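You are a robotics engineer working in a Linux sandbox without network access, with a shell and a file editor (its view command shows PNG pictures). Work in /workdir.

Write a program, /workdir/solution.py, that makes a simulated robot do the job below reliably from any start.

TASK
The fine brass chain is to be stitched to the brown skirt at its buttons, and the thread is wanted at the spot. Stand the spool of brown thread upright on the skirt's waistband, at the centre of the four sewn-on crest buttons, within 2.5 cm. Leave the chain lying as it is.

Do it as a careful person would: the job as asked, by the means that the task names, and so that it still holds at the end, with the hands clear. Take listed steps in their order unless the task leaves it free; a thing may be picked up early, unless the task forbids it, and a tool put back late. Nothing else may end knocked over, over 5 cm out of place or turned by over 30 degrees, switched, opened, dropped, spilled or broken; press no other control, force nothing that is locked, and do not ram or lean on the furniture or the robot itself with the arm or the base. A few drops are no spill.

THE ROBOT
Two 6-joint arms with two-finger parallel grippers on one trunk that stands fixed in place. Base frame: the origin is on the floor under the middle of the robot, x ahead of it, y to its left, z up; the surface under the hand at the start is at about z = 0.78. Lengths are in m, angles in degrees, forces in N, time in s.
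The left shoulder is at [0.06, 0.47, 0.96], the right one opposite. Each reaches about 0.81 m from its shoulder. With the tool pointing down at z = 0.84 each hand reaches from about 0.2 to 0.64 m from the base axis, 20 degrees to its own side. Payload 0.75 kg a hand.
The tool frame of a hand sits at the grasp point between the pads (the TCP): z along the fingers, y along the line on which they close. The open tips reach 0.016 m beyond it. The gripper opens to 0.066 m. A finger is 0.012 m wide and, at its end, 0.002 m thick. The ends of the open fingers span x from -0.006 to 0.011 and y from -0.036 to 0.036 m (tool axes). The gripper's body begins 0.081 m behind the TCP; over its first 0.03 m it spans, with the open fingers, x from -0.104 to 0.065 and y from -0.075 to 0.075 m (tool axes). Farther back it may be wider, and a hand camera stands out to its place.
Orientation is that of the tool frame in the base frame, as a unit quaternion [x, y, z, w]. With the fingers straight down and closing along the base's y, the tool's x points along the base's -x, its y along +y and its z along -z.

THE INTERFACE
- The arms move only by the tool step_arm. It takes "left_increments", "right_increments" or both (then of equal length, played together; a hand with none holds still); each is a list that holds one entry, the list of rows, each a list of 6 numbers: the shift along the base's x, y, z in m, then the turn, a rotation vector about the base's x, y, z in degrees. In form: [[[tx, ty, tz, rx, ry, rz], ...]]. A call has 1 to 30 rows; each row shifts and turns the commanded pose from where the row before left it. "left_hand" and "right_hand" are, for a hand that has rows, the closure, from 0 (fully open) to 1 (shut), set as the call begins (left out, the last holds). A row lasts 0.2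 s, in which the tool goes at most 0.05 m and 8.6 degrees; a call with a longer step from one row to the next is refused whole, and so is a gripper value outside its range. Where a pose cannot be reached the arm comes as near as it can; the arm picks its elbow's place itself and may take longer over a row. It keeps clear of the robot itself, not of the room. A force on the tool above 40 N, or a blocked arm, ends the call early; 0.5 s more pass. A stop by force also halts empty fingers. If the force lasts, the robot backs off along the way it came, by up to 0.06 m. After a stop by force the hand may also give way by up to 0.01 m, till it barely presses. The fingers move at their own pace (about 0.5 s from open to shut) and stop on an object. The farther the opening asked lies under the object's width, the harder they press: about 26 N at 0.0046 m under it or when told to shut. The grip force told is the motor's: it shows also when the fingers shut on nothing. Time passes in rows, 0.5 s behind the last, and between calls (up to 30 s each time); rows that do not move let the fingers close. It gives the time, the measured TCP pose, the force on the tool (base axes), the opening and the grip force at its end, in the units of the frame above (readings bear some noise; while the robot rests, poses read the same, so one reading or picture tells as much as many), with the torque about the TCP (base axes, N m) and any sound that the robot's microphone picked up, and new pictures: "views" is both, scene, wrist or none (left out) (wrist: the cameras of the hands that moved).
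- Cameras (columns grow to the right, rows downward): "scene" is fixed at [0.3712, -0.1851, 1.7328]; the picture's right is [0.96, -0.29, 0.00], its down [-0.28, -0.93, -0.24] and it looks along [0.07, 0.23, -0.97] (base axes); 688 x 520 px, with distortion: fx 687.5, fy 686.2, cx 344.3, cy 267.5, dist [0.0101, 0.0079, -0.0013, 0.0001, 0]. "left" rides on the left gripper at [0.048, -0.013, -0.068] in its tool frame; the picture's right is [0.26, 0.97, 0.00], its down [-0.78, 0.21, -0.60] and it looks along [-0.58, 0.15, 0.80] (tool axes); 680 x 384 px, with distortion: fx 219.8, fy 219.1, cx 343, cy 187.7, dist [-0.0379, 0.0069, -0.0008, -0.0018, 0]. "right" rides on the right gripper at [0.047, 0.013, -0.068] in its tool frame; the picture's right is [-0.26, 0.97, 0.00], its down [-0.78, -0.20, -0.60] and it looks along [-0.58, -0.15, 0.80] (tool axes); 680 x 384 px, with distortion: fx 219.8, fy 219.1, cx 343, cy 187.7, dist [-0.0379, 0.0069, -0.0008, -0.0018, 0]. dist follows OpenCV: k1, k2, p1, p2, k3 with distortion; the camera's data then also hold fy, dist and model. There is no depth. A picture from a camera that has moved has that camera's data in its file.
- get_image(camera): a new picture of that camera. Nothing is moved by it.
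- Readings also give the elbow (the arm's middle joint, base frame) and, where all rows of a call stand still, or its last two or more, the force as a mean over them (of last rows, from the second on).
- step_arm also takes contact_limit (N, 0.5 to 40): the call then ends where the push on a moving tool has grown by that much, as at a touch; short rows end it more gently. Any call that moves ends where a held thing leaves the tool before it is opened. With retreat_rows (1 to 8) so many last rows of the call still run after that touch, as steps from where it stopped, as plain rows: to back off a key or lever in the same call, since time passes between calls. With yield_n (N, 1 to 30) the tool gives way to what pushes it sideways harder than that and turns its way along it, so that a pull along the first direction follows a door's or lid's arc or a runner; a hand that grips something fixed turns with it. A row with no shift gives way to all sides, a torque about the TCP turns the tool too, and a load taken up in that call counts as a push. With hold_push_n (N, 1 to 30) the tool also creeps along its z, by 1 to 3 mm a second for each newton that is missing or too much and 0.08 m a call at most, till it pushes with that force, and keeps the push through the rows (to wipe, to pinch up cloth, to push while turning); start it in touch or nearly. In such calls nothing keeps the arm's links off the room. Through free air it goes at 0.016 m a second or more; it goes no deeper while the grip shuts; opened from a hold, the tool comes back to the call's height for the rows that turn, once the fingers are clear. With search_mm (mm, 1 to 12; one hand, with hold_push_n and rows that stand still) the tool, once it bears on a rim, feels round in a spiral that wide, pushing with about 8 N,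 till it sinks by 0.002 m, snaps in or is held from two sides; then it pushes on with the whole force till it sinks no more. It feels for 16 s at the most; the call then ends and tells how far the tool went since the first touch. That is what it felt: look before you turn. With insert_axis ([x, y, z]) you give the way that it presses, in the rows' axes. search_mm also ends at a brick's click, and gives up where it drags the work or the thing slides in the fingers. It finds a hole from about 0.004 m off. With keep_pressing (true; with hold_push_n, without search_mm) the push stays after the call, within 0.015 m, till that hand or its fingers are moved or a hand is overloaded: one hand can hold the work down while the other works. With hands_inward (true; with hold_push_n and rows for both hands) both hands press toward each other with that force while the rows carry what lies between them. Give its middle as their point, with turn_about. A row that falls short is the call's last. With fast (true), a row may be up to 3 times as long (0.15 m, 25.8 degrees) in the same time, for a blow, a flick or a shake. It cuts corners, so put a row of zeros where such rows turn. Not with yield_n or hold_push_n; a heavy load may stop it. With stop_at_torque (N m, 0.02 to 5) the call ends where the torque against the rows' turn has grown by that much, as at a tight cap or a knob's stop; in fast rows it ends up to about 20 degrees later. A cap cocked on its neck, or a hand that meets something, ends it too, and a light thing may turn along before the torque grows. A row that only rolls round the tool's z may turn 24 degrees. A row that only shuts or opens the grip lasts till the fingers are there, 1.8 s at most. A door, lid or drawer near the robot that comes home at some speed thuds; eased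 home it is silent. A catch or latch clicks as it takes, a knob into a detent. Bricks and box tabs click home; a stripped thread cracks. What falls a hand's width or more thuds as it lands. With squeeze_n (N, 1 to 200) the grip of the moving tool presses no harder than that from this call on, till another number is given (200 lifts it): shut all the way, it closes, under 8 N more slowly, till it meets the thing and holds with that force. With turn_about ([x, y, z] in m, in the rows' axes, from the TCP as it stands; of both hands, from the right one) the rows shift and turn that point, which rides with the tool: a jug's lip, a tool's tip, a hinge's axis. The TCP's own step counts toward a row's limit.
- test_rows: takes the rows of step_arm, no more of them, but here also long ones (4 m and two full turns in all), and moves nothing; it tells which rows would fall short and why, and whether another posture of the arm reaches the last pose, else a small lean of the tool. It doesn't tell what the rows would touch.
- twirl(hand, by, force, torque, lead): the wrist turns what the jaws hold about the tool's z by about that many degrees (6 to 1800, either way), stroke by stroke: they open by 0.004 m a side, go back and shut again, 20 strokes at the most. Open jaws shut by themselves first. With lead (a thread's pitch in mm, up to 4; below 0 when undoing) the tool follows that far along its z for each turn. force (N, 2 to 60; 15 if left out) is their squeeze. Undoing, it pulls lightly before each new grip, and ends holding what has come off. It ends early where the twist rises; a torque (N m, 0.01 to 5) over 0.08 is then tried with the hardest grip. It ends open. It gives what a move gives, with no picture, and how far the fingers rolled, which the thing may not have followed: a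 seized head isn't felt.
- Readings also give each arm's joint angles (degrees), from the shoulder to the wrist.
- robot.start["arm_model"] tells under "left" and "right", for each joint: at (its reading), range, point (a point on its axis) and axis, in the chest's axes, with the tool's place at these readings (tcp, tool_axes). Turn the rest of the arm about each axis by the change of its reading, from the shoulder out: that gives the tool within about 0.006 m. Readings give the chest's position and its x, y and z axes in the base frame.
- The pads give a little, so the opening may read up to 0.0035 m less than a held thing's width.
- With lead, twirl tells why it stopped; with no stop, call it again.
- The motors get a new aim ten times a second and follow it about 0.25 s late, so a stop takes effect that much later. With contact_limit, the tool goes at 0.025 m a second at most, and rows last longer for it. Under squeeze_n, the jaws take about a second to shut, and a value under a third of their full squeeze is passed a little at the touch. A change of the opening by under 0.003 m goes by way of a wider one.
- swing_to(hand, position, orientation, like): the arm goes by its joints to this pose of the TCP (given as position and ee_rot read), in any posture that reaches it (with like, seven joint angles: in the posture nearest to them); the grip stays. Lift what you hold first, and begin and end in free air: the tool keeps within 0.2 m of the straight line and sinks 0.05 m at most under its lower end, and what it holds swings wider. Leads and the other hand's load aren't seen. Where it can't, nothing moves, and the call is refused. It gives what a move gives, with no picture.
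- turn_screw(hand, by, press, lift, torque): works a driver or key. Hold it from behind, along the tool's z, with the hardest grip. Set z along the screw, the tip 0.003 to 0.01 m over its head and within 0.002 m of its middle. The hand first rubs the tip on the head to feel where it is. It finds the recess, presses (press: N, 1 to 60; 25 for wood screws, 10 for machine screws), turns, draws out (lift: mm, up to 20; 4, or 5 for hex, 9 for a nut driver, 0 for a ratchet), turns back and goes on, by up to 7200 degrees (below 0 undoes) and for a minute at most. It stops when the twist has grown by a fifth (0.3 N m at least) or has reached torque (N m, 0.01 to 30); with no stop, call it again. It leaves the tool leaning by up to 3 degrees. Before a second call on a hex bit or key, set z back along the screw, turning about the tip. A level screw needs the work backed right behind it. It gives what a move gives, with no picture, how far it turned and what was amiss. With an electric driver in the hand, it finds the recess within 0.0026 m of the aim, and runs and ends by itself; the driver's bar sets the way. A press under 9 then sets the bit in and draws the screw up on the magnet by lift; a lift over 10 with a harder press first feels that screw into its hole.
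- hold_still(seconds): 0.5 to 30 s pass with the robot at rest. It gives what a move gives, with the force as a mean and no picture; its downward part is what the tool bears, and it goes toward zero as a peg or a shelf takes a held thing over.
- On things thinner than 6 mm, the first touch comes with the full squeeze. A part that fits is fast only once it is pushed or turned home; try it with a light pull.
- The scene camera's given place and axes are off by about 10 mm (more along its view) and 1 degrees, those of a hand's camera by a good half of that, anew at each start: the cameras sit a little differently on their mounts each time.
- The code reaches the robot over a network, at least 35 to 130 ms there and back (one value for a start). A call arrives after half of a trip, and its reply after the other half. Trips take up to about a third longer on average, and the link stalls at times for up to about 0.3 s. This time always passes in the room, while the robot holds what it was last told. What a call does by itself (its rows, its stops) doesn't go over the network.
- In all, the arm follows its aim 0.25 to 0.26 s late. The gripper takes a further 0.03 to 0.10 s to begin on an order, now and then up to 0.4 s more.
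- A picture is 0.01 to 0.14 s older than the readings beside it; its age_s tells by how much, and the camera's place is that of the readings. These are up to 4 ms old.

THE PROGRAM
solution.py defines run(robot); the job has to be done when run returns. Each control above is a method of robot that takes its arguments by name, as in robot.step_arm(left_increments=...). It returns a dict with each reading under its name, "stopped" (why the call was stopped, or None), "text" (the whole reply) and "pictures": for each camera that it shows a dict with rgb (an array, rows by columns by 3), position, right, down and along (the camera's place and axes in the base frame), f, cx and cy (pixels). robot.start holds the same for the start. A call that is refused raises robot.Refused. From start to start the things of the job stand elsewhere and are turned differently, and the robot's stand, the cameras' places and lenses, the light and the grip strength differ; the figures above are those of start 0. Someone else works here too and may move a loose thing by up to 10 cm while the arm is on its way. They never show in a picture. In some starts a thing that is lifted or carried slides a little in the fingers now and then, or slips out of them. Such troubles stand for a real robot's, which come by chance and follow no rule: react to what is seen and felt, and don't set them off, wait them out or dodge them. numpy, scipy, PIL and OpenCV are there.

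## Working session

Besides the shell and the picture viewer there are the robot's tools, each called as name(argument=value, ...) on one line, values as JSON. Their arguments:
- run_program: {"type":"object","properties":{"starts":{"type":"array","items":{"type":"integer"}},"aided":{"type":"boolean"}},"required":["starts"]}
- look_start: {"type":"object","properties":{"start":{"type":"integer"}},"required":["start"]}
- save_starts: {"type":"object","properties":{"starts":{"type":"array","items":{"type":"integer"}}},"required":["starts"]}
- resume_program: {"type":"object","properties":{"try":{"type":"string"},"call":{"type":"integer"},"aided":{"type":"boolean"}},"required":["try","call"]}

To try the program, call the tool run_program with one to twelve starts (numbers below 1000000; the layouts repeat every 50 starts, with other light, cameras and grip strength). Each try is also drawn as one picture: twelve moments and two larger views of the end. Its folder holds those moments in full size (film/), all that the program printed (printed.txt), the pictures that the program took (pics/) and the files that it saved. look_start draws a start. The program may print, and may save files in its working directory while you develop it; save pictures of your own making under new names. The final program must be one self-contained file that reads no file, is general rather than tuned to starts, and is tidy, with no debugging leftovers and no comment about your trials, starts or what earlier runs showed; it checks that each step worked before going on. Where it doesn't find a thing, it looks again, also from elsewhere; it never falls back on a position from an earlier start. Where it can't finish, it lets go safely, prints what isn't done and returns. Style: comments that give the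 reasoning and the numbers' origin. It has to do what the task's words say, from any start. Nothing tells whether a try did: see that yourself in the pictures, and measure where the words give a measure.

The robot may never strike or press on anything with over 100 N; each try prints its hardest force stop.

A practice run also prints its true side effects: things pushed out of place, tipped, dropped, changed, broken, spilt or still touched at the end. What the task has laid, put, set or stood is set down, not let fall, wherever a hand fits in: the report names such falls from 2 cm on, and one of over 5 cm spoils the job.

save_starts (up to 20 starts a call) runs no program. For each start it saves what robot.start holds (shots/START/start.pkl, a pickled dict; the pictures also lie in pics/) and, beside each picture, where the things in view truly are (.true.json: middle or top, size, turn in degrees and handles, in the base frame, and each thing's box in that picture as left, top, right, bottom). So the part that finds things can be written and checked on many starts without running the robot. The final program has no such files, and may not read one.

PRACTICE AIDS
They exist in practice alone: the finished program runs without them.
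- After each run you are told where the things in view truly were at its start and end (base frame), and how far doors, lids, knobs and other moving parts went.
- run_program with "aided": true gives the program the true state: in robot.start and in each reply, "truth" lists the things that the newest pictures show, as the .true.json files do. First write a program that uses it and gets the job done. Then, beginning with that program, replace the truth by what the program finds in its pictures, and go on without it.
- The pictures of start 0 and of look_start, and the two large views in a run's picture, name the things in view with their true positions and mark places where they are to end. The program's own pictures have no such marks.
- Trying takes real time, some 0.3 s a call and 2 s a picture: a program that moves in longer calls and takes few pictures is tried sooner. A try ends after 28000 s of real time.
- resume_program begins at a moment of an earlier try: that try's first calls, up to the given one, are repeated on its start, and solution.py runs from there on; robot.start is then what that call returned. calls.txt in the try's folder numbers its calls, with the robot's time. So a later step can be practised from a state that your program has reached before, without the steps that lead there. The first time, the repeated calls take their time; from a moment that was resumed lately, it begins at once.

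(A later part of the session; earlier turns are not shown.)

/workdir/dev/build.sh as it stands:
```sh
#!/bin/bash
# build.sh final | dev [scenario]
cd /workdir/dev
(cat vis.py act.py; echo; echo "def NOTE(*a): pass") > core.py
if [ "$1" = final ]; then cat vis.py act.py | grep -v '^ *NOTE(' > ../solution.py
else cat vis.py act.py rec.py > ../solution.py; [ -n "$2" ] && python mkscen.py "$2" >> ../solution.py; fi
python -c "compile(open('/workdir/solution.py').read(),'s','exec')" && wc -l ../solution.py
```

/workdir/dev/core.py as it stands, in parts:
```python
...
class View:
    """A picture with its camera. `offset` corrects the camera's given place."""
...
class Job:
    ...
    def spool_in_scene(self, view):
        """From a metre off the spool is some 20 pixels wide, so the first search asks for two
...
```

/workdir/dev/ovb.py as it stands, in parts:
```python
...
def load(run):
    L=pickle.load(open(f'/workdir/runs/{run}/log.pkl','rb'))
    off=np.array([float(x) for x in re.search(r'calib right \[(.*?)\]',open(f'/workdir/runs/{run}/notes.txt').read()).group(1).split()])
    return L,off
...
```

```bash
cd /workdir/dev; cat act.py; cat rec.py
```

```text
# -------------------------------------------------------------------------------- the arms
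# A tool's orientation is told by its heading (the bearing in which it leans) and its lean
# from straight down; the fingers then close across the heading.

SIDE = {"left": 1, "right": -1}
SHOULDER = {side: np.array([0.06, 0.47 * sign, 0.96]) for side, sign in SIDE.items()}
UPPER_ARM, FOREARM, HAND = 0.306, 0.300, 0.200      # from the arm's model; 0.81 m in all
BODY = grid([-0.104, 0.065], [-0.075, 0.075], [-0.081, -0.111])   # given, in tool axes
STAND_X, STAND_Z = 0.18, 0.835       # front edge and top of the robot's own stand
GRIP_POINT = np.array([0.0045, 0.0, 0.005])         # the middle of the pads, in tool axes
FULL_OPENING = 0.066                 # given

LEAN = 45          # pointing down, the hand would not reach the band, 0.7 m from the shoulder
CARRY_GAP = 0.03   # clears the cloth; with a centimetre of error a fall stays under 5 cm
TRAVEL_Z = 0.97    # an empty hand is clear of everything on the table at this height
LOOK_FROM = (0.11, 0.05, 0.0)        # behind the grip: in full view, just short of it, in it

Grip = namedtuple("Grip", "side heading lean")


class Trouble(Exception):
    """A step did not work; the table has to be looked at again."""


def leaning(heading, lean):
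    return Rot.from_euler("ZY", [heading, 180 - lean], degrees=True)


def heading_of(rot):
    return bearing(rot.apply([0, 1, 0])) - 90


def lean_of(rot):
    along = rot.apply(UP)
    return np.degrees(np.arctan2(along @ toward(heading_of(rot)), -along[2]))


def line_to(side, point):
    return bearing(point - SHOULDER[side])


def easy_heading(side, point):
    """25 degrees off the line from the shoulder, which keeps the wrist bent and the gripper's
    body away from the stand; straight along that line where all the reach is needed."""
    out = np.linalg.norm(level(point - SHOULDER[side]))
    return line_to(side, point) - SIDE[side] * np.interp(out, [0.62, 0.68], [25, 0])


def can_take(side, tcp, rot):
    """Whether the arm, elbow up, takes this pose with the gripper's body clear of table and
    stand. The wrist has to stay a centimetre short of where the arm is stretched."""
    along = rot.apply(UP)
    to_wrist = tcp - HAND * along - SHOULDER[side]
    reach, line = np.linalg.norm(to_wrist), unit(to_wrist)
    if not 0.12 < reach < UPPER_ARM + FOREARM - 0.009:
        return False
    foot = (reach ** 2 + UPPER_ARM ** 2 - FOREARM ** 2) / (2 * reach)
    elbow = foot * line + np.sqrt(UPPER_ARM ** 2 - foot ** 2) * unit(UP - line[2] * line)
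    forearm, aside = unit(to_wrist - elbow), unit(np.cross(UP, line))
    # The wrist stops at 105 degrees, and within 8 to 10 of straight its rolls would have to spin.
    bent = abs(along @ aside) > 0.17 or np.cross(forearm, along) @ aside > 0.14
    body = tcp + rot.apply(BODY)
    floor = np.where(body[:, 0] < STAND_X + 0.015, STAND_Z + 0.015, TABLE_Z + 0.008)
    return bent and angle_between(forearm, along) < 103 and np.all(body[:, 2] > floor)


def grip_tcp(spool, rot, back=0.0):
    """The TCP for gripping the spool, or `back` behind that. The pads take it a little above
    its middle, so that it hangs steadily and the tips keep off the cloth."""
    above = 0.004 if stands(spool) else 0.006
    return spool.centre + above * UP - rot.apply(GRIP_POINT + back * UP)


def standing_grips(spool, first_side):
    """Grips for a standing spool, best first. Close to the robot a hand has to turn further,
    until it comes from the side away from the stand."""
    return [Grip(side, easy_heading(side, spool.centre) - SIDE[side] * further, LEAN)
            for side in sorted(SIDE, key=lambda side: side != first_side)
            for further in (0, 25, 50)]


def lying_grips(spool, top):
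    """Grips for a lying spool, best first: along it rather than by its ends, from its top if
    that is known, and no more askew than need be. Up to 18 degrees the pads square it up."""
    ranked = []
    for side, quarter, askew in itertools.product(SIDE, range(4), span(18, 9)):
        heading, by_ends = bearing(spool.axis) + 90 * quarter + askew, quarter % 2 == 1
        if abs(wrap(heading - line_to(side, spool.centre))) < 115:   # or the wrist winds up
            from_foot = top is not None and top @ toward(heading) > 0.5
            out = np.linalg.norm(spool.centre - SHOULDER[side])
            for lean in (0, 25, LEAN) if by_ends else (LEAN,):
                strain = abs(askew) + lean / 10 + 40 * out   # 10 cm weigh as 4 degrees askew
                ranked.append((from_foot, by_ends, strain, Grip(side, heading, lean)))
    return [grip for *_, grip in sorted(ranked)]


class Arm:
    """One arm. `aim` and `aim_rot` are the commanded pose, `tcp` and `rot` the measured one;
    the joints' friction holds them up to 3 cm apart, mostly in height."""

    def __init__(self, robot, side):
        self.robot, self.side = robot, side
        self.camera_offset, self.calibrated = np.zeros(3), False
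        self.shut = self.parked = False
        self.carry_z = TRAVEL_Z
        self.read(robot.start)
        self.aim, self.aim_rot = self.tcp, self.rot

    def read(self, reply):
        self.tcp = np.array(reply[self.side + "_position"])
        self.rot = Rot.from_quat(reply[self.side + "_ee_rot"])
        self.opening = reply[self.side + "_grip_width"]

    def step(self, rows, **options):
        options[self.side + "_increments"] = [np.asarray(rows, float).tolist()]
        reply = self.robot.step_arm(**options)
        self.read(reply)
        if reply["stopped"] or self.side + " hand out of reach" in reply["text"]:
            self.aim, self.aim_rot = self.tcp, self.rot
            self.read(self.robot.hold_still(seconds=1))   # emptied fingers take that long to shut
            raise Trouble(f"the {self.side} arm stopped: {reply['stopped'] or 'out of reach'}")
        return reply

    def legs(self, poses):
        """One long row for the way to each of these poses."""
        befores = [(self.aim, self.aim_rot)] + poses
        return np.array([np.r_[point - start, (rot * start_rot.inv()).as_rotvec(degrees=True)]
                         for (start, start_rot), (point, rot) in zip(befores, poses)])

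    def follow(self, poses, speed=0.15, turn_speed=32):
        """Go straight from pose to pose, in rows of 0.2 s and calls of 30 rows. The speeds
        are at most three quarters of what a row allows."""
        rows = []
        for leg in self.legs(poses):
            seconds = max(np.linalg.norm(leg[:3]) / speed, np.linalg.norm(leg[3:]) / turn_speed)
            count = max(1, int(np.ceil(seconds / 0.2)))
            rows += [leg / count] * count
        self.parked = False
        for first in range(0, len(rows), 30):
            self.step(rows[first:first + 30])
        self.aim, self.aim_rot = poses[-1]

    def shift(self, by, turn=Rot.identity(), speed=0.06):
        self.follow([(self.aim + by, turn * self.aim_rot)], speed, 20)

    def rise(self, by):
        """Go up until the readings say so: friction swallows much of the first command."""
        height = self.tcp[2] + by
        for _ in range(3):
            if self.tcp[2] < height - 0.003:
                self.shift((height - self.tcp[2]) * UP)

    def lift(self):
        self.rise(CARRY_GAP)
        self.carry_z = self.tcp[2]

    def lag_after(self, move):
        """How far under its aim the tool is to be expected after this move, from the readings.

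        Coming back, the elbow's bending alone would lower the tool by up to twice the way. The
        shoulder lifts against that, and friction leaves it behind, the more the further out.
        Going out, the shoulder sinks and little lag remains; going sideways, about half.
        """
        out = level(self.tcp - SHOULDER[self.side])
        outward, half = move @ unit(out), (self.aim[2] - self.tcp[2]) / 2
        if outward < 0 and move[2] > 2 * outward:
            return max(half, np.interp(np.linalg.norm(out) + outward, [0.45, 0.65], [0.008, 0.024]))
        return 0.004 if outward > 0.012 else half

    def nudge(self, move, turn):
        """A short move from the measured pose. The aim is raised first and lowered last."""
        allowance = self.lag_after(move) - (self.aim[2] - self.tcp[2])
        self.follow([(self.aim + max(allowance, 0) * UP, self.aim_rot),
                     (self.aim + move + allowance * UP, turn * self.aim_rot)], 0.05, 20)

    def glide(self, point, rot_at, legs=1):
        """Move over to `point` at the carrying height, turned as `rot_at(share, aim)` says.
        The height is corrected at least every 10 cm."""
        first, way = self.aim, level(point - self.tcp)
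        legs = max(legs, int(np.linalg.norm(way) / 0.1) + 1)
        for leg in range(legs):
            sink, poses = self.aim[2] - self.carry_z - self.lag_after(way / legs), []
            for part in (0, 0.25, 0.5, 0.75, 1):
                share = (leg + part) / legs
                aim = level(first + share * way) + (self.aim[2] - min(sink, part * sink)) * UP
                poses.append((aim, rot_at(share, aim)))
            self.follow(poses, speed=0.13)
            NOTE("leg", self.tcp, round(self.tcp[2] - self.carry_z, 3))

    def carry(self, point):
        """Glide, turning only about the vertical, so that a standing spool stays upright."""
        rot, heading = self.aim_rot, heading_of(self.aim_rot)
        askew = wrap(heading - easy_heading(self.side, self.aim))
        self.glide(point, lambda share, aim: rot_about(
            UP, easy_heading(self.side, aim) + (1 - share) * askew - heading) * rot)

    def swing(self, point, off_line, lean):
        """Glide, ending at this lean and this angle off the line from the shoulder."""
        first_off = wrap(heading_of(self.aim_rot) - line_to(self.side, self.aim))
        first = np.array([first_off, lean_of(self.aim_rot)])
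        change = np.array([off_line, lean]) - first

        def rot_at(share, aim):
            off, tilt = first + share * change
            return leaning(line_to(self.side, aim) + off, tilt)

        self.glide(point, rot_at, int(np.linalg.norm(change) / 30) + 1)

    def grip(self, closure):
        """20 N holds a spool of a few grams many times over, without crushing the thread."""
        self.shut = closure == 1
        self.step(np.zeros((2, 6)), squeeze_n=20, **{self.side + "_hand": closure})

    def holding(self):
        return self.shut and self.opening > 0.008   # well under any grip on the spool

    def check_hold(self):
        if not self.holding():
            raise Trouble("the fingers are empty")

    def look(self):
        """The row of rest lets the arm settle, so that the picture's age does not matter."""
        picture = self.step(np.zeros((1, 6)), views="wrist")["pictures"][self.side]
        return View(picture, self.rot.apply(self.camera_offset))

    def calibrate(self):
        """Find the camera's offset once; move if the fingers are lost against a dark ground."""
        for away in (0.0, 0.03, -0.06):
            if self.calibrated:
                return
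            if away:
                self.shift(away * toward(0))
            offset, match = camera_offset(self.look(), self.tcp, self.rot, self.opening)
            NOTE("calib", self.side, offset.round(4), match)
            if match > 0.7:
                self.camera_offset, self.calibrated = offset, True
        if not self.calibrated:
            raise Trouble(f"the {self.side} camera does not show the fingertips")

    def station(self, point):
        """A place on the way to `point` where the hand, pointing down, takes any heading."""
        shoulder = SHOULDER[self.side]
        return level(shoulder) + 0.45 * unit(level(point - shoulder)) + TRAVEL_Z * UP

    def way_to(self, point, heading):
        """Poses that lead there pointing down, turning the way that spares the wrist's range."""
        line = line_to(self.side, point)
        halfway = line + (wrap(heading_of(self.aim_rot) - line) + wrap(heading - line)) / 2
        return [((self.aim + point) / 2, leaning(halfway, 0)), (point, leaning(heading, 0))]

    def approach(self, spool, rot):
        """Poses that lead from above to the first look at the spool."""
        point = grip_tcp(spool, rot, LOOK_FROM[0])
        above = self.way_to(self.station(point), heading_of(rot))
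        return above + [(point + 0.04 * UP, rot), (point, rot)]

    def can_pick(self, spool, rot):
        """The robot's own test, which knows its body, has the last word."""
        if not all(can_take(self.side, grip_tcp(spool, rot, back), rot) for back in LOOK_FROM):
            return False
        rows = self.legs(self.approach(spool, rot) + [(grip_tcp(spool, rot), rot)])
        reply = self.robot.test_rows(**{self.side + "_increments": [rows.tolist()]})
        return "fall short" not in reply["text"]

    def park(self):
        """Straight up past the spool's top, then aside, out of the fixed camera's way."""
        if self.parked:
            return
        if self.tcp[2] < TABLE_Z + 0.08:
            self.rise(2 * HALF + 0.002)
        if self.opening < FULL_OPENING - 0.003:
            self.grip(0.0)
        if self.aim[2] < TRAVEL_Z - 0.02 or angle_between(self.aim_rot.apply(UP), -UP) > 10:
            self.follow([(self.station(self.aim), leaning(heading_of(self.aim_rot), 0))])
        self.follow(self.way_to(np.array([0.3, 0.3 * SIDE[self.side], 1.03]), 0))
        self.parked = True


# --------------------------------------------------------------------------------- the job

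class Job:
    def __init__(self, robot):
        self.robot = robot
        self.arms = {side: Arm(robot, side) for side in SIDE}
        self.buttons = self.spot = None   # the four buttons; the aim, from their middle
        self.first_sight = None           # the fixed camera's first view with the spool, and it
        self.rests = {}                   # for each hand, bare table that both hands reach
        self.tried = []                   # the grips tried so far, each with the spool's place
        self.in_hand = None               # the held spool, in tool axes
        self.top = None                   # the way a lying spool's top points, if known

    # Looking

    def scene(self):
        return View(self.robot.get_image(camera="scene")["pictures"]["scene"])

    def note_buttons(self, view):
        buttons = find_buttons(view)
        if buttons is not None:
            self.buttons, self.spot = buttons, standing_spot(view, buttons)

    def note_in_hand(self, arm, spool):
        centre, axis = arm.rot.inv().apply([spool.centre - arm.tcp, spool.axis])
        self.in_hand = Spool(centre, axis, spool.match)

    def as_held(self, arm):
        centre, axis, match = self.in_hand
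        return Spool(arm.tcp + arm.rot.apply(centre), arm.rot.apply(axis), match)

    def spool_in_scene(self, view):
        """From a metre off the spool is some 20 pixels wide, so the first search asks for two
< truncated lines 314-333 >
... y in (("right", 0.33, -0.08), ("right", 0.5, -0.15),
                           ("right", 0.4, -0.33), ("left", 0.4, 0.17)):
            if spool is not None and self.buttons is not None:
                break
            arm = self.arms[side]
            arm.calibrate()
            arm.follow(arm.way_to(np.array([x, y, 0.95]), 0))
            view, places = arm.look(), table_places(0.003)
            # The wide lens shows too little beyond 0.4 m. Both things are taken from this
            # picture if it shows them, so that their distance is free of the cameras' errors.
            places = places[np.linalg.norm(places - view.origin, axis=1) < 0.4]
            spool = spool_on_table(view, places, 0.08, 0.02, 0.66) or spool
            self.note_buttons(view)
            NOTE("wrist survey", spool, self.buttons is not None and self.buttons.mean(0).round(3))
            arm.park()
        if spool is None or self.buttons is None:
            raise Trouble(f"no camera shows the {'spool' if spool is None else 'buttons'}")
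        return spool

    def held_spool(self, arm, view):
        """Find the spool between the fingers, which hide part of its outline. If it has slid,
        it has turned about the line between the pads."""
        arm.check_hold()
        centre, axis, _ = self.as_held(arm)
        spool = spool_near(view, centre, [axis], 0.008, 0.4)
        if spool is None:
            swung = [rot_about(arm.rot.apply([0, 1, 0]), a).apply(axis) for a in span(48, 12)]
            spool = spool_near(view, centre, swung, 0.02, 0.3)
        if spool is None:
            raise Trouble("the spool is not recognised between the fingers")
        self.note_in_hand(arm, spool)
        NOTE("held", self.in_hand.centre.round(4), self.in_hand.axis.round(2), round(spool.match, 2), arm.opening)
        return spool

    # Handling

    def choose_grip(self, spool, grips):
        """The first grip in reach of those least tried at this place: after a failure the hand
        thus comes, and looks, from elsewhere."""
        def times_tried(grip):
            return sum(old.side == grip.side and abs(wrap(old.heading - grip.heading)) < 12
                       and np.linalg.norm(place - spool.centre) < 0.02 for old, place in self.tried)

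        for grip in sorted(grips, key=times_tried):
            if self.arms[grip.side].can_pick(spool, leaning(grip.heading, grip.lean)):
                self.tried.append((grip, spool.centre))
                NOTE("grip", grip.side, round(wrap(grip.heading - line_to(grip.side, spool.centre))), grip.lean)
                return grip
        raise Trouble("neither hand reaches the spool")

    def pick_up(self, spool, grip):
        """Close in on the spool, looking anew after each move, then grip and lift it."""
        arm, rot = self.arms[grip.side], leaning(grip.heading, grip.lean)
        arm.calibrate()
        arm.follow(arm.approach(spool, rot))
        _, near, there = LOOK_FROM
        # The first search allows for the fixed camera's error and the arm's, 5 cm together.
        for back, within in [(near, 0.055), (there, 0.025)] + [(there, 0.012)] * 5:
            spool = spool_near(arm.look(), spool.centre, [spool.axis], within, 0.45)
            if spool is None:
                raise Trouble("the spool is no longer where it was seen")
            miss = grip_tcp(spool, arm.rot, back) - arm.tcp
            NOTE("pick", spool.centre.round(3), spool.axis.round(2), round(spool.match, 2), "miss", (arm.rot.inv().apply(miss) * 1e3).round(1))
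            if back == there and np.linalg.norm(miss) < 0.0035:   # a quarter of a pad's width
                break
            if not can_take(arm.side, grip_tcp(spool, rot), rot):
                raise Trouble(f"the spool is out of the {arm.side} hand's reach")
            arm.shift(miss)
        if np.linalg.norm(miss) > 0.007:
            raise Trouble("the fingers did not come to rest around the spool")
        self.note_in_hand(arm, spool)
        arm.grip(1)
        arm.check_hold()
        arm.lift()
        return self.held_spool(arm, arm.look())

    def righting_turn(self, arm, spool, up, tcp):
        """The turn that sets the spool upright, as far as the arm can follow it at `tcp`, and
        the tilt that it leaves. The spool would tip over from 33 degrees (14 by 21 mm); up to
        10 degrees, twice the error of the picture, it is left to settle by itself."""
        whole = Rot.align_vectors([up], [spool.axis * np.sign(spool.axis @ up)])[0].as_rotvec()
        tilt = np.degrees(np.linalg.norm(whole))
        if tilt <= 10:
            return Rot.identity(), tilt
        share = next((s for s in (1, 0.8, 0.6, 0.4, 0.2)
                      if can_take(arm.side, tcp, Rot.from_rotvec(s * whole) * arm.rot)), 0)
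        return Rot.from_rotvec(share * whole), (1 - share) * tilt

    def set_down(self, arm, gap):
        """Lower the spool until it rests, about `gap` below, and let go.

        Friction swamps the force reading, so the touch is told by the tool staying behind its
        aim, further than it did while sinking freely: by more than one 3 mm step near the
        expected height, or four above it, where the joints may only be sticking.
        """
        floor, free_lag = arm.tcp[2] - gap, 0.008   # the most that it takes to start sinking
        if gap > 0.012:
            arm.shift((0.008 - gap) * UP, speed=0.04)
        for _ in range(26):                         # 8 cm: the joints' play and every error
            height = arm.tcp[2]
            arm.shift(-0.003 * UP)
            arm.check_hold()
            lag = arm.tcp[2] - arm.aim[2]
            if arm.tcp[2] < height - 0.002:
                free_lag = lag
            if lag - free_lag > (0.004 if arm.tcp[2] < floor + 0.008 else 0.012):
                break
        else:
            raise Trouble("the spool did not touch down")
        NOTE("down", round((arm.tcp[2] - floor) * 1e3, 1), round(lag * 1e3), round(free_lag * 1e3))
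        arm.shift((lag - free_lag) * UP)  # takes back the push, or the opened hand would drop
        # Pressed cloth springs back and can flick the spool, so the fingers leave it by 2 mm a
        # side at a time. They stop at 15 mm a side, short of the pliers.
        for opening in arm.opening + np.array([0.004, 0.008, 0.012, 0.03]):
            arm.grip(max(0.0, 1 - float(opening) / FULL_OPENING))

    def set_on_table(self, arm):
        self.set_down(arm, lowest(self.as_held(arm)) - TABLE_Z)

    def stand_on_rest(self, arm):
        arm.carry(self.rests[arm.side])
        spool = self.held_spool(arm, arm.look())
        turn, _ = self.righting_turn(arm, spool, UP, arm.tcp - (lowest(spool) - TABLE_Z) * UP)
        arm.shift(np.zeros(3), turn)
        self.set_on_table(arm)

    def look_at_band(self, arm, expected, within, turn_within):
        """The held spool and the band, or None for that, from one picture."""
        view = arm.look()
        spool = self.held_spool(arm, view)
        view.hide(spool_outline(view, spool.centre, spool.axis)[1])
        return spool, refind_buttons(view, self.buttons, expected, within, turn_within)

    def sight_band(self, arm, error):
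        """Carry the spool to 35 mm short of the spot, where it hides little, and look: first
        allowing for the fixed camera's `error`, then from places around.

        The search spans twice the errors of that camera and the arm: 35 mm together, 6 degrees.
        Two buttons leave the band's tilt open, so they only tell where to look from next.
        """
        middle = self.buttons.mean(0)
        ahead = unit(level(middle - SHOULDER[arm.side]))
        around = [0.03 * toward(bearing(ahead) + angle) for angle in (180, 90, -90, 0)]
        for guess in middle + np.array([error] + around):
            for _ in range(2):
                arm.carry(guess + self.spot - 0.035 * ahead)
                spool, band = self.look_at_band(arm, Band(middle), 0.07, 12)
                if band is None:
                    break
                if band.rims > 2.2:
                    return spool, band
                guess = band.middle
        raise Trouble("the hand's camera does not show the buttons")

    def bring_over_spot(self, arm, error):
        """Steer the spool, upright, to 14 mm over the spot and within 4 mm; return that gap.
        Larger moves are made 26 mm up, so that it cannot drag the cloth or the chain."""
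        spool, band = self.sight_band(arm, error)
        for moves_left in range(7, -1, -1):
            up = band.turn.apply(UP)
            target = band.middle + band.turn.apply(self.spot) + (BAND_Z - BUTTON_Z + HALF) * up
            turn, tilt_left = self.righting_turn(arm, spool, up, arm.tcp + target - spool.centre)
            if tilt_left > 15:
                raise Trouble("the spool has swung too far in the grip")
            # The band is truly level, so undoing its turn gives the way in the room.
            miss = band.turn.inv().apply(target - arm.tcp - turn.apply(spool.centre - arm.tcp))
            gap, off, turning = -miss[2], np.linalg.norm(level(miss)), turn.magnitude() > 0
            NOTE("place", (miss * 1e3).round(1), "turn", turn.as_rotvec(degrees=True).round(1), round(tilt_left, 1))
            if gap < 0.022 and off < 0.004 and not turning:
                return gap
            if not moves_left:            # sticking joints may leave it just outside that aim
                if off < 0.01 and np.degrees(turn.magnitude()) + tilt_left < 15:
                    return gap
                raise Trouble("the hand does not settle over the centre of the buttons")
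            hover, before = 0.026 if off > 0.012 or turning else 0.014, arm.tcp
            if gap < hover - 0.012:
                arm.rise(hover - gap)
            arm.nudge(miss + hover * UP - (arm.tcp - before), turn)
            # The near buttons may now be out of view. Within 15 mm, under half the distance
            # between the pairs, one pair cannot be taken for the other.
            spool, again = self.look_at_band(arm, band, 0.015, 6)
            band = again or band

    def bring_to_band(self, spool):
        """Take a standing spool to the band. Only the nearer hand reaches that; the other, if
        it alone can take the spool, brings it to where both reach."""
        nearer = min(SIDE, key=lambda side: np.linalg.norm(self.buttons.mean(0) - SHOULDER[side]))
        grip = self.choose_grip(spool, standing_grips(spool, nearer))
        arm, taken = self.arms[grip.side], self.pick_up(spool, grip)
        if arm.side != nearer:
            return self.stand_on_rest(arm)
        # Where the hand found the spool tells the fixed camera's error, unless it was moved.
        error = level(taken.centre - spool.centre)
        if np.linalg.norm(error) > 0.04:
            error = np.zeros(3)
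        self.note_buttons(self.scene())   # the skirt, too, may have been moved meanwhile
        try:
            gap = self.bring_over_spot(arm, error)
        except Trouble:
            if arm.holding():             # bare table is the place for a fresh grip
                self.stand_on_rest(arm)
            raise
        self.set_down(arm, gap)

    def stand_up(self, spool):
        """Stand a lying spool up, hole on top, or lay it where that can be done next.

        Taken from its top end, it stands once the lean has swung from 45 to -35 degrees; the
        last 10, which would bring the gripper's body onto the table, it settles by itself.
        Across the line from the shoulder the wrist can swing so, and reach either end.
        """
        grip = self.choose_grip(spool, lying_grips(spool, self.top))
        self.pick_up(spool, grip)
        arm = self.arms[grip.side]
        self.top, rest = None, self.rests[arm.side]
        if abs(spool.axis @ toward(grip.heading)) < 0.7:   # held by its ends
            arm.swing(rest, 0, 0)
        else:
            view = arm.look()
            from_top = shows_hole(view, self.held_spool(arm, view))
            across = np.copysign(90, wrap(grip.heading - line_to(arm.side, spool.centre)))
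            NOTE("hole", from_top, across)
            arm.swing(rest, across, LEAN)
            if from_top:
                arm.swing(rest, across, -35)
            else:
                self.top = toward(heading_of(arm.rot))
        self.set_on_table(arm)

    # The whole

    def clear_hands(self):
        for arm in self.arms.values():
            if arm.holding():
                self.set_on_table(arm)
            arm.park()

    def run(self):
        failures = (Trouble, self.robot.Refused, ValueError)   # the last: a fit that broke down
        # Twelve actions leave room for two falls, at up to four each, and some failed looks.
        for actions_left in range(12, -1, -1):
            try:
                self.clear_hands()
                spool = self.survey()
                away = np.linalg.norm(level(spool.centre - self.buttons.mean(0)))
                NOTE("survey", spool.centre.round(3), spool.axis.round(2), round(spool.match, 2), self.buttons.mean(0).round(3), self.spot.round(3), round(away, 4), [r[:2].tolist() for r in self.rests.values()])
                if stands(spool) and away < 0.019:   # the 25 mm asked, less this view's error
                    print(f"Done: the spool stands {1000 * away:.0f} mm from the buttons' centre.")
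                    return
                if actions_left and stands(spool):
                    self.bring_to_band(spool)
                elif actions_left:
                    self.stand_up(spool)
            except failures as trouble:
                print(f"Trouble: {trouble}.")
        try:
            self.clear_hands()
        except failures as trouble:
            print(f"The hands may not be clear: {trouble}.")
        print("Not done: the spool was not seen standing at the centre of the four buttons.")


def run(robot):
    Job(robot).run()


# ---- practice recorder (not part of the final program)
import pickle as _pickle
_real_run = run
_notes = []
class _Rec:
    def __init__(s, r):
        s._r, s.start, s.Refused, s.log = r, r.start, r.Refused, [("start", {}, r.start)]
    def __getattr__(s, n):
        f = getattr(s._r, n)
        def g(**k):
            rep = f(**k); s.log.append((n, k, rep))
            if rep.get('stopped') or 'out of reach' in rep.get('text', ''):
                NOTE("STOP", rep.get('stopped'), [l for l in rep['text'].split('\n') if 'reach' in l])
            return rep
        return g
def NOTE(*a):
    rep = _r.log[-1][2]
    t = [(t['centre'], t['tilt']) for t in rep.get('truth', []) if t['name'] == 'thread spool']
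    _notes.append(" ".join(map(str, (len(_r.log) - 1,) + a + tuple(t))))
def run(robot):
    global _r
    _r = _Rec(robot)
    try:
        _real_run(_r)
    finally:
        _pickle.dump(_r.log, open("log.pkl", "wb"))
        open("notes.txt", "w").write("\n".join(_notes) + "\n")
```

```bash
cd /workdir/dev; sed -n 305,340p act.py; cat sreg.py; cat nt.sh; ls ../runs | tail -8; cat ../runs/035*32*/notes.txt 2>/dev/null | cut -c1-220 | tail -40
```

```text
        centre, axis = arm.rot.inv().apply([spool.centre - arm.tcp, spool.axis])
        self.in_hand = Spool(centre, axis, spool.match)

    def as_held(self, arm):
        centre, axis, match = self.in_hand
        return Spool(arm.tcp + arm.rot.apply(centre), arm.rot.apply(axis), match)

    def spool_in_scene(self, view):
        """From a metre off the spool is some 20 pixels wide, so the first search asks for two
        thirds of a standing outline. Later it can only be where it first was or where the
        picture has changed; that leaves out the look-alikes, and half an outline will do."""
        if self.first_sight is None:
            spool = spool_on_table(view, table_places(0.002), 0.02, 0.003, 0.66, lying_too=False)
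            self.first_sight = spool and (view, spool)
            return spool
        earlier, at_first = self.first_sight
        unmoved = at_first.centre - HALF * UP + grid(span(0.01, 0.002), span(0.01, 0.002), [0])
        return spool_on_table(view, np.r_[changed_places(view, earlier), unmoved], 0.02, 0.003, 0.5)

    def survey(self):
        """Find the buttons and the spool, while the arms are parked: with the fixed camera,
        or failing that with a hand's, from four places spread over the reachable table."""
        view = self.scene()
        for side, sign in SIDE.items():   # where both hands reach and either swings clear
            places = grid([0.36, 0.38], sign * np.array([0.1, 0.06, 0.14]), [TABLE_Z])
            self.rests[side] = barest(view, places)
        self.note_buttons(view)
        spool = self.spool_in_scene(view)
        for side, x, y in (("right", 0.33, -0.08), ("right", 0.5, -0.15),
                           ("right", 0.4, -0.33), ("left", 0.4, 0.17)):
            if spool is not None and self.buttons is not None:
                break
            arm = self.arms[side]
            arm.calibrate()
            arm.follow(arm.way_to(np.array([x, y, 0.95]), 0))
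            view, places = arm.look(), table_places(0.003)
# later surveys in aided logs, against the truth
import pickle,re,glob,os,sys,numpy as np
from multiprocessing import Pool
from core import *
cv2.setNumThreads(1)
def one(d):
    N=open(d+'notes.txt').read(); L=pickle.load(open(d+'log.pkl','rb')); out=[]
    ks=[int(m.group(1)) for m in re.finditer(r'^(\d+) survey',N,re.M)]
    ks=[k for k in ks if 'scene' in L[k][2].get('pictures',{})]
    if not ks or 'truth' not in L[ks[0]][2]: return out
    J=Job.__new__(Job);J.first_sight=None;e0=None
    for k in ks[:9]:
        r=L[k][2]; s=J.spool_in_scene(View(r['pictures']['scene'])); t=[t for t in r['truth'] if t['name']=='thread spool']
        if not t: continue
        if s is None: out.append(f'{d[14:-1]}:{k} NONE tilt {t[0]["tilt"]}'); continue
        err=(s.centre-t[0]['centre'])[:2]
        if e0 is None: e0=err; continue
        bad=np.linalg.norm(err-e0)>0.02 or stands(s)!=(t[0]['tilt']<20)
        out.append(f'{d[14:-1]}:{k} BAD {s.centre.round(3)} {t[0]["centre"]} {t[0]["tilt"]} {s.match:.2f}' if bad else f'{"L" if t[0]["tilt"]>20 else ""}{s.match:.2f}')
    return out
if __name__=='__main__':
    D=[d for d in sorted(glob.glob('/workdir/runs/*/')) if os.path.exists(d+'notes.txt') and int(d[14:17])>=13]
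    with Pool(2) as p:
        for o in p.map(one,D,1):
            if o: print(*o,end=' | ')
#!/bin/bash
# notes of a run, short
sed 's/np.float64//g;s/array//g;s/  */ /g' /workdir/runs/$1/notes.txt | grep -v -E "${2:-^NOPE}" | cut -c1-${3:-170}
032_start84
033_start107
033_start132
034_start113
034_start132
035_start0
035_start3
035_start32
41 grip right -18 45 ([0.639, -0.086, 0.798], 90)
43 pick [ 0.64  -0.068  0.797] [ 0.91  0.41 -0.01] 0.9 miss [-12.2  12.4  75.6] ([0.639, -0.086, 0.798], 90)
45 pick [ 0.637 -0.065  0.795] [ 0.91  0.42 -0.01] 0.88 miss [-6.6  0.3 47.8] ([0.639, -0.086, 0.798], 90)
47 pick [ 0.636 -0.065  0.793] [ 0.91  0.41 -0.  ] 0.97 miss [ 1.7  0.4 -0.6] ([0.639, -0.086, 0.798], 90)
51 held [ 0.0109 -0.0004  0.0088] [-0.72 -0.    0.69] 0.74 0.0156 ([0.636, -0.088, 0.825], 93)
52 held [ 0.011  -0.0004  0.0091] [-0.72 -0.01  0.69] 0.8 0.0156 ([0.636, -0.088, 0.826], 93)
52 hole False -90.0 ([0.636, -0.088, 0.826], 93)
53 leg [ 0.5487 -0.0783  0.8318] -0.002 ([0.542, -0.099, 0.81], 96)
54 leg [ 0.4584 -0.0897  0.8316] -0.003 ([0.445, -0.109, 0.803], 95)
55 leg [ 0.3674 -0.1013  0.8299] -0.004 ([0.349, -0.118, 0.799], 91)
64 down 15.7 17 4 ([0.35, -0.114, 0.794], 90)
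75 table 4127 [(array([ 0.338, -0.112,  0.803]), array([ 0., -0.,  1.]), np.float64(0.51)), (array([ 0.336, -0.109,  0.797]), array([-0.67,  0.71,  0.19]), np.float64(0.8))] ([0.35, -0.114, 0.794], 90)
75 survey [ 0.336 -0.109  0.797] [-0.67  0.71  0.19] 0.8 [ 0.629 -0.105  0.788] [0.008 0.001 0.   ] 0.2925 [[0.36, 0.1], [0.38, -0.06]] ([0.35, -0.114, 0.794], 90)
76 grip right 81 45 ([0.35, -0.114, 0.794], 90)
79 pick [ 0.327 -0.142  0.765] [-0.8   0.6   0.02] 0.65 miss [39.  22.1 73.3] ([0.35, -0.114, 0.794], 90)
86 table 4455 [None, (array([ 0.336, -0.108,  0.797]), array([-0.67,  0.71,  0.22]), np.float64(0.86))] ([0.35, -0.114, 0.794], 90)
86 survey [ 0.336 -0.108  0.797] [-0.67  0.71  0.22] 0.86 [ 0.629 -0.105  0.788] [0.008 0.001 0.   ] 0.293 [[0.36, 0.1], [0.38, -0.06]] ([0.35, -0.114, 0.794], 90)
87 grip right 63 45 ([0.35, -0.114, 0.794], 90)
89 pick [ 0.318 -0.137  0.767] [-0.82  0.57  0.04] 0.61 miss [37.2 21.1 73.3] ([0.35, -0.114, 0.794], 90)
91 pick [ 0.31  -0.114  0.771] [-0.83  0.56 -0.04] 0.66 miss [-20.8  -2.4  65.5] ([0.35, -0.114, 0.794], 90)
98 table 4386 [None, (array([0.695, 0.005, 0.796]), array([-0.85,  0.52,  0.08]), np.float64(0.62))] ([0.34, -0.114, 0.794], 90)
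98 survey [0.695 0.005 0.796] [-0.85  0.52  0.08] 0.62 [ 0.629 -0.105  0.788] [0.008 0.001 0.   ] 0.1286 [[0.36, 0.1], [0.38, -0.06]] ([0.34, -0.114, 0.794], 90)
99 table 4436 [(array([ 0.347, -0.12 ,  0.803]), array([0., 0., 1.]), np.float64(0.5)), (array([ 0.692, -0.001,  0.796]), array([-0.86,  0.5 ,  0.08]), np.float64(0.63))] ([0.34, -0.114, 0.794], 90)
99 survey [ 0.692 -0.001  0.796] [-0.86  0.5   0.08] 0.63 [ 0.629 -0.105  0.788] [0.008 0.001 0.   ] 0.1213 [[0.36, 0.1], [0.38, -0.06]] ([0.34, -0.114, 0.794], 90)
100 table 4447 [None, (array([0.7  , 0.012, 0.796]), array([-0.86,  0.51,  0.06]), np.float64(0.64))] ([0.34, -0.114, 0.794], 90)
100 survey [0.7   0.012 0.796] [-0.86  0.51  0.06] 0.64 [ 0.629 -0.105  0.788] [0.008 0.001 0.   ] 0.1369 [[0.36, 0.1], [0.38, -0.06]] ([0.34, -0.114, 0.794], 90)
101 table 4462 [None, (array([0.696, 0.005, 0.796]), array([-0.87,  0.49,  0.06]), np.float64(0.65))] ([0.34, -0.114, 0.794], 90)
101 survey [0.696 0.005 0.796] [-0.87  0.49  0.06] 0.65 [ 0.629 -0.105  0.788] [0.008 0.001 0.   ] 0.1288 [[0.36, 0.1], [0.38, -0.06]] ([0.34, -0.114, 0.794], 90)
102 table 4466 [None, (array([0.695, 0.005, 0.796]), array([-0.85,  0.51,  0.08]), np.float64(0.62))] ([0.34, -0.114, 0.794], 90)
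102 survey [0.695 0.005 0.796] [-0.85  0.51  0.08] 0.62 [ 0.629 -0.105  0.788] [0.008 0.001 0.   ] 0.1286 [[0.36, 0.1], [0.38, -0.06]] ([0.34, -0.114, 0.794], 90)
103 table 4471 [None, (array([0.696, 0.005, 0.796]), array([-0.86,  0.5 ,  0.07]), np.float64(0.69))] ([0.34, -0.114, 0.794], 90)
103 survey [0.696 0.005 0.796] [-0.86  0.5   0.07] 0.69 [ 0.629 -0.105  0.788] [0.008 0.001 0.   ] 0.1284 [[0.36, 0.1], [0.38, -0.06]] ([0.34, -0.114, 0.794], 90)
104 table 4644 [(array([ 0.329, -0.113,  0.803]), array([ 0., -0.,  1.]), np.float64(0.5)), (array([0.7  , 0.012, 0.796]), array([-0.86,  0.51,  0.06]), np.float64(0.65))] ([0.34, -0.114, 0.794], 90)
104 survey [0.7   0.012 0.796] [-0.86  0.51  0.06] 0.65 [ 0.629 -0.105  0.788] [0.008 0.001 0.   ] 0.1369 [[0.36, 0.1], [0.38, -0.06]] ([0.34, -0.114, 0.794], 90)
105 table 4639 [None, (array([0.7  , 0.012, 0.796]), array([-0.86,  0.51,  0.07]), np.float64(0.69))] ([0.34, -0.114, 0.794], 90)
105 survey [0.7   0.012 0.796] [-0.86  0.51  0.07] 0.69 [ 0.629 -0.105  0.788] [0.008 0.001 0.   ] 0.1373 [[0.36, 0.1], [0.38, -0.06]] ([0.34, -0.114, 0.794], 90)
106 table 4658 [None, (array([0.695, 0.005, 0.796]), array([-0.85,  0.52,  0.08]), np.float64(0.61))] ([0.34, -0.114, 0.794], 90)
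106 survey [0.695 0.005 0.796] [-0.85  0.52  0.08] 0.61 [ 0.629 -0.105  0.788] [0.008 0.001 0.   ] 0.1288 [[0.36, 0.1], [0.38, -0.06]] ([0.34, -0.114, 0.794], 90)
107 table 4653 [None, (array([ 0.692, -0.002,  0.796]), array([-0.87,  0.49,  0.08]), np.float64(0.64))] ([0.34, -0.114, 0.794], 90)
107 survey [ 0.692 -0.002  0.796] [-0.87  0.49  0.08] 0.64 [ 0.629 -0.105  0.788] [0.008 0.001 0.   ] 0.1208 [[0.36, 0.1], [0.38, -0.06]] ([0.34, -0.114, 0.794], 90)
```

```bash
cd /workdir/dev; ./build.sh dev; cat > ph.py <<'E'
import pickle, numpy as np
from core import *
L=pickle.load(open('/workdir/runs/035_start32/log.pkl','rb'))
ks=[k for k,(n,a,r) in enumerate(L) if n=='get_image' and 'scene' in r.get('pictures',{})]
print(ks)
J=Job.__new__(Job);J.first_sight=None
for k in ks:
    r=L[k][2]; v=View(r['pictures']['scene']); s=J.spool_in_scene(v); t=[t for t in r['truth'] if t['name']=='thread spool']
    print(k, s and (s.centre.round(3), s.axis.round(2), round(s.match,2)), t and (t[0]['centre'], t[0]['tilt']))
E
python ph.py
```

```text
1170 ../solution.py
[3, 13, 40, 75, 86, 98, 99, 100, 101, 102, 103, 104, 105, 106, 107]
3 (array([ 0.404, -0.037,  0.803]), array([ 0., -0.,  1.]), np.float64(0.83)) ([0.416, -0.04, 0.801], 0)
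13 (array([ 0.377, -0.089,  0.804]), array([0., 0., 1.]), np.float64(0.81)) ([0.388, -0.092, 0.801], 0)
40 (array([ 0.627, -0.082,  0.796]), array([0.96, 0.29, 0.02]), np.float64(0.7)) ([0.639, -0.086, 0.798], 90)
75 (array([ 0.336, -0.109,  0.797]), array([-0.67,  0.71,  0.19]), np.float64(0.8)) ([0.35, -0.114, 0.794], 90)
86 (array([ 0.336, -0.108,  0.797]), array([-0.67,  0.71,  0.22]), np.float64(0.86)) ([0.35, -0.114, 0.794], 90)
98 (array([ 0.33 , -0.111,  0.798]), array([-0.81,  0.59,  0.04]), np.float64(0.6)) ([0.34, -0.114, 0.794], 90)
99 (array([ 0.33 , -0.111,  0.798]), array([-0.81,  0.59,  0.04]), np.float64(0.6)) ([0.34, -0.114, 0.794], 90)
100 (array([ 0.33 , -0.111,  0.798]), array([-0.81,  0.59,  0.05]), np.float64(0.61)) ([0.34, -0.114, 0.794], 90)
101 (array([ 0.33 , -0.111,  0.798]), array([-0.81,  0.59,  0.05]), np.float64(0.61)) ([0.34, -0.114, 0.794], 90)
102 (array([ 0.33 , -0.111,  0.798]), array([-0.81,  0.59,  0.04]), np.float64(0.6)) ([0.34, -0.114, 0.794], 90)
103 (array([ 0.33 , -0.111,  0.798]), array([-0.81,  0.59,  0.05]), np.float64(0.61)) ([0.34, -0.114, 0.794], 90)
104 (array([ 0.33 , -0.111,  0.798]), array([-0.81,  0.59,  0.05]), np.float64(0.61)) ([0.34, -0.114, 0.794], 90)
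105 (array([ 0.33 , -0.111,  0.798]), array([-0.81,  0.59,  0.04]), np.float64(0.6)) ([0.34, -0.114, 0.794], 90)
106 (array([ 0.33 , -0.111,  0.798]), array([-0.81,  0.59,  0.04]), np.float64(0.6)) ([0.34, -0.114, 0.794], 90)
107 (array([ 0.33 , -0.111,  0.798]), array([-0.81,  0.59,  0.04]), np.float64(0.6)) ([0.34, -0.114, 0.794], 90)
```

```bash
cd /workdir/dev; ./build.sh dev "{0:(0.61,-0.1,999,80),(0.416,-0.04):(0.59,-0.1,999,80),3:(0.52,-0.1,999,75)}"
```

```text
1206 ../solution.py
```

run_program(starts=[32], aided=true)

```text
start 32: the program ran to its end; ended at 256 s after 184 calls; force stops 0; side effects: thread brown tipped; thread brown is still touched; picture: runs/036_start32/film.png
truly, at the start (base frame, m): thread spool middle [0.416, -0.04, 0.801], turned 128.0 degrees; gathered skirt middle [0.742, -0.105, 0.786], its own corners [[0.598, 0.048, 0.789], [0.614, -0.262, 0.789], [0.997, -0.377, 0.783], [0.99, 0.156, 0.783]], 100% lying open; fine brass chain middle [0.668, -0.038, 0.788]; spare crest button middle [0.515, 0.26, 0.785], turned 40.0 degrees; spare crest button middle [0.53, 0.3, 0.785], turned -70.0 degrees; sewn crest button middle [0.62, -0.061, 0.786], turned -89.0 degrees; spare crest button middle [0.585, 0.31, 0.785], turned -150.0 degrees; sewn crest button middle [0.627, -0.155, 0.787], turned -93.0 degrees; sewn crest button middle [0.655, -0.059, 0.786], turned -58.0 degrees; sewn crest button middle [0.661, -0.154, 0.786], turned -97.0 degrees
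truly, at the end (base frame, m): thread spool middle [0.198, -0.196, 0.788], turned 69.0 degrees; gathered skirt middle [0.742, -0.105, 0.786], its own corners [[0.598, 0.048, 0.789], [0.614, -0.262, 0.789], [0.997, -0.377, 0.783], [0.99, 0.156, 0.783]], 100% lying open; fine brass chain middle [0.668, -0.038, 0.788]; spare crest button middle [0.515, 0.26, 0.785], turned 40.0 degrees; spare crest button middle [0.53, 0.3, 0.785], turned -70.0 degrees; white dish middle [0.54, 0.46, 0.79], turned -90.0 degrees; spare crest button middle [0.585, 0.31, 0.785], turned -150.0 degrees; large cog charm middle [0.585, -0.485, 0.783], turned -90.0 degrees; sewn crest button middle [0.627, -0.155, 0.787], turned -93.0 degrees
truly, parts that move: chain-nose pliers grip turns from 21 (shut) to 0 (open) degrees: 20.8 at the start, 20.8 to 20.8 on the way, 20.8 at the end; chain-nose pliers grip turns from 17 (shut) to 0 (open) degrees: 17 at the start, 17 to 17 on the way, 17 at the end; chain-nose pliers grip turns from 21 (shut) to 0 (open) degrees: 20.8 at the start, 20.8 to 20.8 on the way, 20.8 at the end
Trouble: the spool is out of the right hand's reach.
Trouble: the spool is no longer where it was seen.
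Trouble: the spool is no longer where it was seen.
Trouble: the spool is no longer where it was seen.
Trouble: the spool is out of the right hand's reach.
Trouble: the spool is no longer where it was seen.
Trouble: the spool is no longer where it was seen.
Trouble: neither hand reaches the spool.
Trouble: neither hand reaches the spool.
Trouble: neither hand reaches the spool.
Trouble: neither hand reaches the spool.
Not done: the spool was not seen standing at the centre of the four buttons.
```

```bash
cd /workdir/dev; ./nt.sh 036_start32 " table " 200
```

```text
4 calib right [ 0.0015 -0.0028 0.0001] 1.0 ([0.416, -0.04, 0.801], 0)
6 pick [ 0.381 -0.029 0.774] [-0.06 0.1 0.99] 0.83 miss [23.3 18.7 86.4] ([0.416, -0.04, 0.801], 0)
8 pick [ 0.379 -0.015 0.787] [-0.05 0.07 1. ] 0.79 miss [-25. 5.6 50.4] ([0.416, -0.04, 0.801], 0)
10 pick [ 0.387 -0.015 0.79 ] [-0.07 0.05 1. ] 0.75 miss [-4.2 -6.9 -1.9] ([0.416, -0.04, 0.801], 0)
12 pick [ 0.388 -0.017 0.789] [-0.05 0.07 1. ] 0.75 miss [ 1.7 -3.1 -1. ] ([0.416, -0.04, 0.801], 0)
14 pick [ 0.388 -0.017 0.789] [-0.05 0.08 1. ] 0.78 miss [ 1.9 -0.1 0.1] ([0.416, -0.04, 0.801], 0)
18 held [ 0.0092 -0.0014 0.008 ] [-0.75 0.09 -0.66] 0.71 0.0234 ([0.413, -0.042, 0.834], 1)
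19 leg [ 0.4552 -0.0423 0.8325] 0.002 ([0.481, -0.068, 0.836], 1)
20 leg [ 0.5226 -0.0691 0.832 ] 0.002 ([0.547, -0.097, 0.837], 2)
21 leg [ 0.5891 -0.0935 0.8307] 0.0 ([0.607, -0.125, 0.833], 3)
25 SCENARIO READY ([0.636, -0.085, 0.798], 90)
31 survey [ 0.624 -0.082 0.796] [ 0.97 0.25 -0. ] 0.62 [ 0.63 -0.104 0.788] [0.008 0.001 0. ] 0.0236 [[0.36, 0.1], [0.36, -0.1]] ([0.636, -0.085, 0.798], 90)
32 grip right -20 45 ([0.636, -0.085, 0.798], 90)
34 pick [ 0.638 -0.067 0.799] [ 0.93 0.37 -0. ] 0.92 miss [-11.3 11.3 72.6] ([0.636, -0.085, 0.798], 90)
36 pick [ 0.636 -0.065 0.796] [0.93 0.37 0. ] 0.9 miss [-6.3 0.7 48.2] ([0.636, -0.085, 0.798], 90)
38 pick [ 0.634 -0.064 0.794] [0.93 0.37 0.01] 0.99 miss [1.9 1.9 0.7] ([0.636, -0.085, 0.798], 90)
43 held [ 0.0105 -0.0004 0.0093] [-0.72 -0.03 0.69] 0.7 0.0156 ([0.633, -0.088, 0.828], 93)
44 held [0.0102 0. 0.0096] [-0.72 -0.03 0.69] 0.73 0.0156 ([0.633, -0.087, 0.829], 93)
44 hole False -90.0 ([0.633, -0.087, 0.829], 93)
45 leg [ 0.5465 -0.0786 0.8336] -0.004 ([0.54, -0.098, 0.812], 97)
46 leg [ 0.4573 -0.0885 0.8345] -0.003 ([0.445, -0.108, 0.806], 95)
47 leg [ 0.3677 -0.0988 0.8328] -0.005 ([0.35, -0.115, 0.804], 95)
56 down 14.0 15 3 ([0.349, -0.112, 0.794], 90)
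67 survey [ 0.336 -0.107 0.796] [-0.67 0.71 0.2 ] 0.8 [ 0.63 -0.104 0.788] [0.008 0.001 0. ] 0.294 [[0.36, 0.1], [0.38, -0.06]] ([0.349, -0.112, 0.794], 90)
68 grip right 81 45 ([0.349, -0.112, 0.794], 90)
71 pick [ 0.325 -0.139 0.763] [-0.79 0.61 0.03] 0.62 miss [38.5 27.1 75.8] ([0.349, -0.112, 0.794], 90)
74 survey [ 0.336 -0.107 0.796] [-0.67 0.71 0.2 ] 0.8 [ 0.63 -0.104 0.788] [0.008 0.001 0. ] 0.294 [[0.36, 0.1], [0.38, -0.06]] ([0.349, -0.112, 0.794], 90)
75 grip right 62 45 ([0.349, -0.112, 0.794], 90)
77 pick [ 0.318 -0.135 0.767] [-0.82 0.57 0.03] 0.61 miss [37.7 24.3 69.3] ([0.349, -0.112, 0.794], 90)
79 pick [ 0.309 -0.113 0.771] [-0.83 0.56 -0.04] 0.69 miss [-20.3 -0.3 67.7] ([0.349, -0.112, 0.794], 90)
86 survey [ 0.323 -0.105 0.795] [-0.74 0.62 0.24] 0.81 [ 0.63 -0.104 0.788] [0.008 0.001 0. ] 0.3068 [[0.36, 0.1], [0.38, -0.06]] ([0.338, -0.111, 0.794], 90)
87 grip right 95 45 ([0.338, -0.111, 0.794], 90)
93 survey [ 0.323 -0.105 0.795] [-0.74 0.62 0.26] 0.86 [ 0.63 -0.104 0.788] [0.008 0.001 0. ] 0.3069 [[0.36, 0.1], [0.38, -0.06]] ([0.338, -0.111, 0.794], 90)
94 grip right -4 0 ([0.338, -0.111, 0.794], 90)
96 pick [ 0.358 -0.131 0.794] [-0.86 0.49 0.15] 0.56 miss [ -3.2 -42.9 63.5] ([0.338, -0.111, 0.794], 90)
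98 pick [ 0.346 -0.125 0.782] [-0.88 0.47 -0.01] 0.64 miss [ 2.8 10.1 63.2] ([0.338, -0.111, 0.794], 90)
105 survey [ 0.316 -0.11 0.796] [-0.61 0.79 0.1 ] 0.72 [ 0.63 -0.104 0.788] [0.008 0.001 0. ] 0.314 [[0.36, 0.1], [0.38, -0.06]] ([0.329, -0.114, 0.794], 90)
106 grip right 73 45 ([0.329, -0.114, 0.794], 90)
108 pick [ 0.3 -0.138 0.763] [-0.72 0.69 0.02] 0.66 miss [37.2 24.7 76.3] ([0.329, -0.114, 0.794], 90)
111 survey [ 0.316 -0.11 0.796] [-0.61 0.79 0.1 ] 0.72 [ 0.63 -0.104 0.788] [0.008 0.001 0. ] 0.314 [[0.36, 0.1], [0.38, -0.06]] ([0.329, -0.114, 0.794], 90)
112 grip right 55 45 ([0.329, -0.114, 0.794], 90)
114 pick [ 0.295 -0.135 0.769] [-0.74 0.67 0.01] 0.66 miss [35.8 24.8 71.3] ([0.329, -0.114, 0.794], 90)
116 pick [ 0.287 -0.108 0.773] [-0.72 0.69 -0.07] 0.56 miss [-23.1 -1.7 68.9] ([0.329, -0.114, 0.794], 90)
123 survey [ 0.305 -0.104 0.797] [-0.7 0.69 0.2 ] 0.79 [ 0.63 -0.104 0.788] [0.008 0.001 0. ] 0.3252 [[0.36, 0.1], [0.38, -0.06]] ([0.319, -0.109, 0.794], 90)
124 grip right -20 0 ([0.319, -0.109, 0.794], 90)
126 pick [ 0.344 -0.13 0.785] [-0.8 0.59 0.08] 0.59 miss [-16.7 -42.6 74.3] ([0.319, -0.109, 0.794], 90)
128 pick [ 0.325 -0.123 0.782] [-0.83 0.56 -0.03] 0.69 miss [ 9.1 14.2 54.3] ([0.319, -0.109, 0.794], 90)
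135 survey [ 0.188 -0.191 0.794] [-0.54 0.82 -0.19] 0.57 [ 0.63 -0.104 0.788] [0.008 0.001 0. ] 0.4505 [[0.36, 0.1], [0.36, -0.1]] ([0.198, -0.196, 0.788], 67)
147 survey [ 0.189 -0.191 0.796] [-0.54 0.82 -0.21] 0.54 [ 0.63 -0.104 0.788] [0.008 0.001 0. ] 0.4491 [[0.36, 0.1], [0.36, -0.1]] ([0.198, -0.196, 0.788], 67)
160 survey [ 0.188 -0.191 0.794] [-0.54 0.83 -0.17] 0.54 [ 0.63 -0.104 0.788] [0.008 0.001 0. ] 0.4505 [[0.36, 0.1], [0.36, -0.1]] ([0.198, -0.196, 0.788], 67)
172 survey [ 0.188 -0.191 0.794] [-0.55 0.82 -0.18] 0.56 [ 0.63 -0.104 0.788] [0.008 0.001 0. ] 0.4506 [[0.36, 0.1], [0.36, -0.1]] ([0.198, -0.196, 0.788], 67)
184 survey [ 0.188 -0.191 0.794] [-0.54 0.82 -0.17] 0.55 [ 0.63 -0.104 0.788] [0.008 0.001 0. ] 0.4505 [[0.36, 0.1], [0.36, -0.1]] ([0.198, -0.196, 0.788], 67)
```

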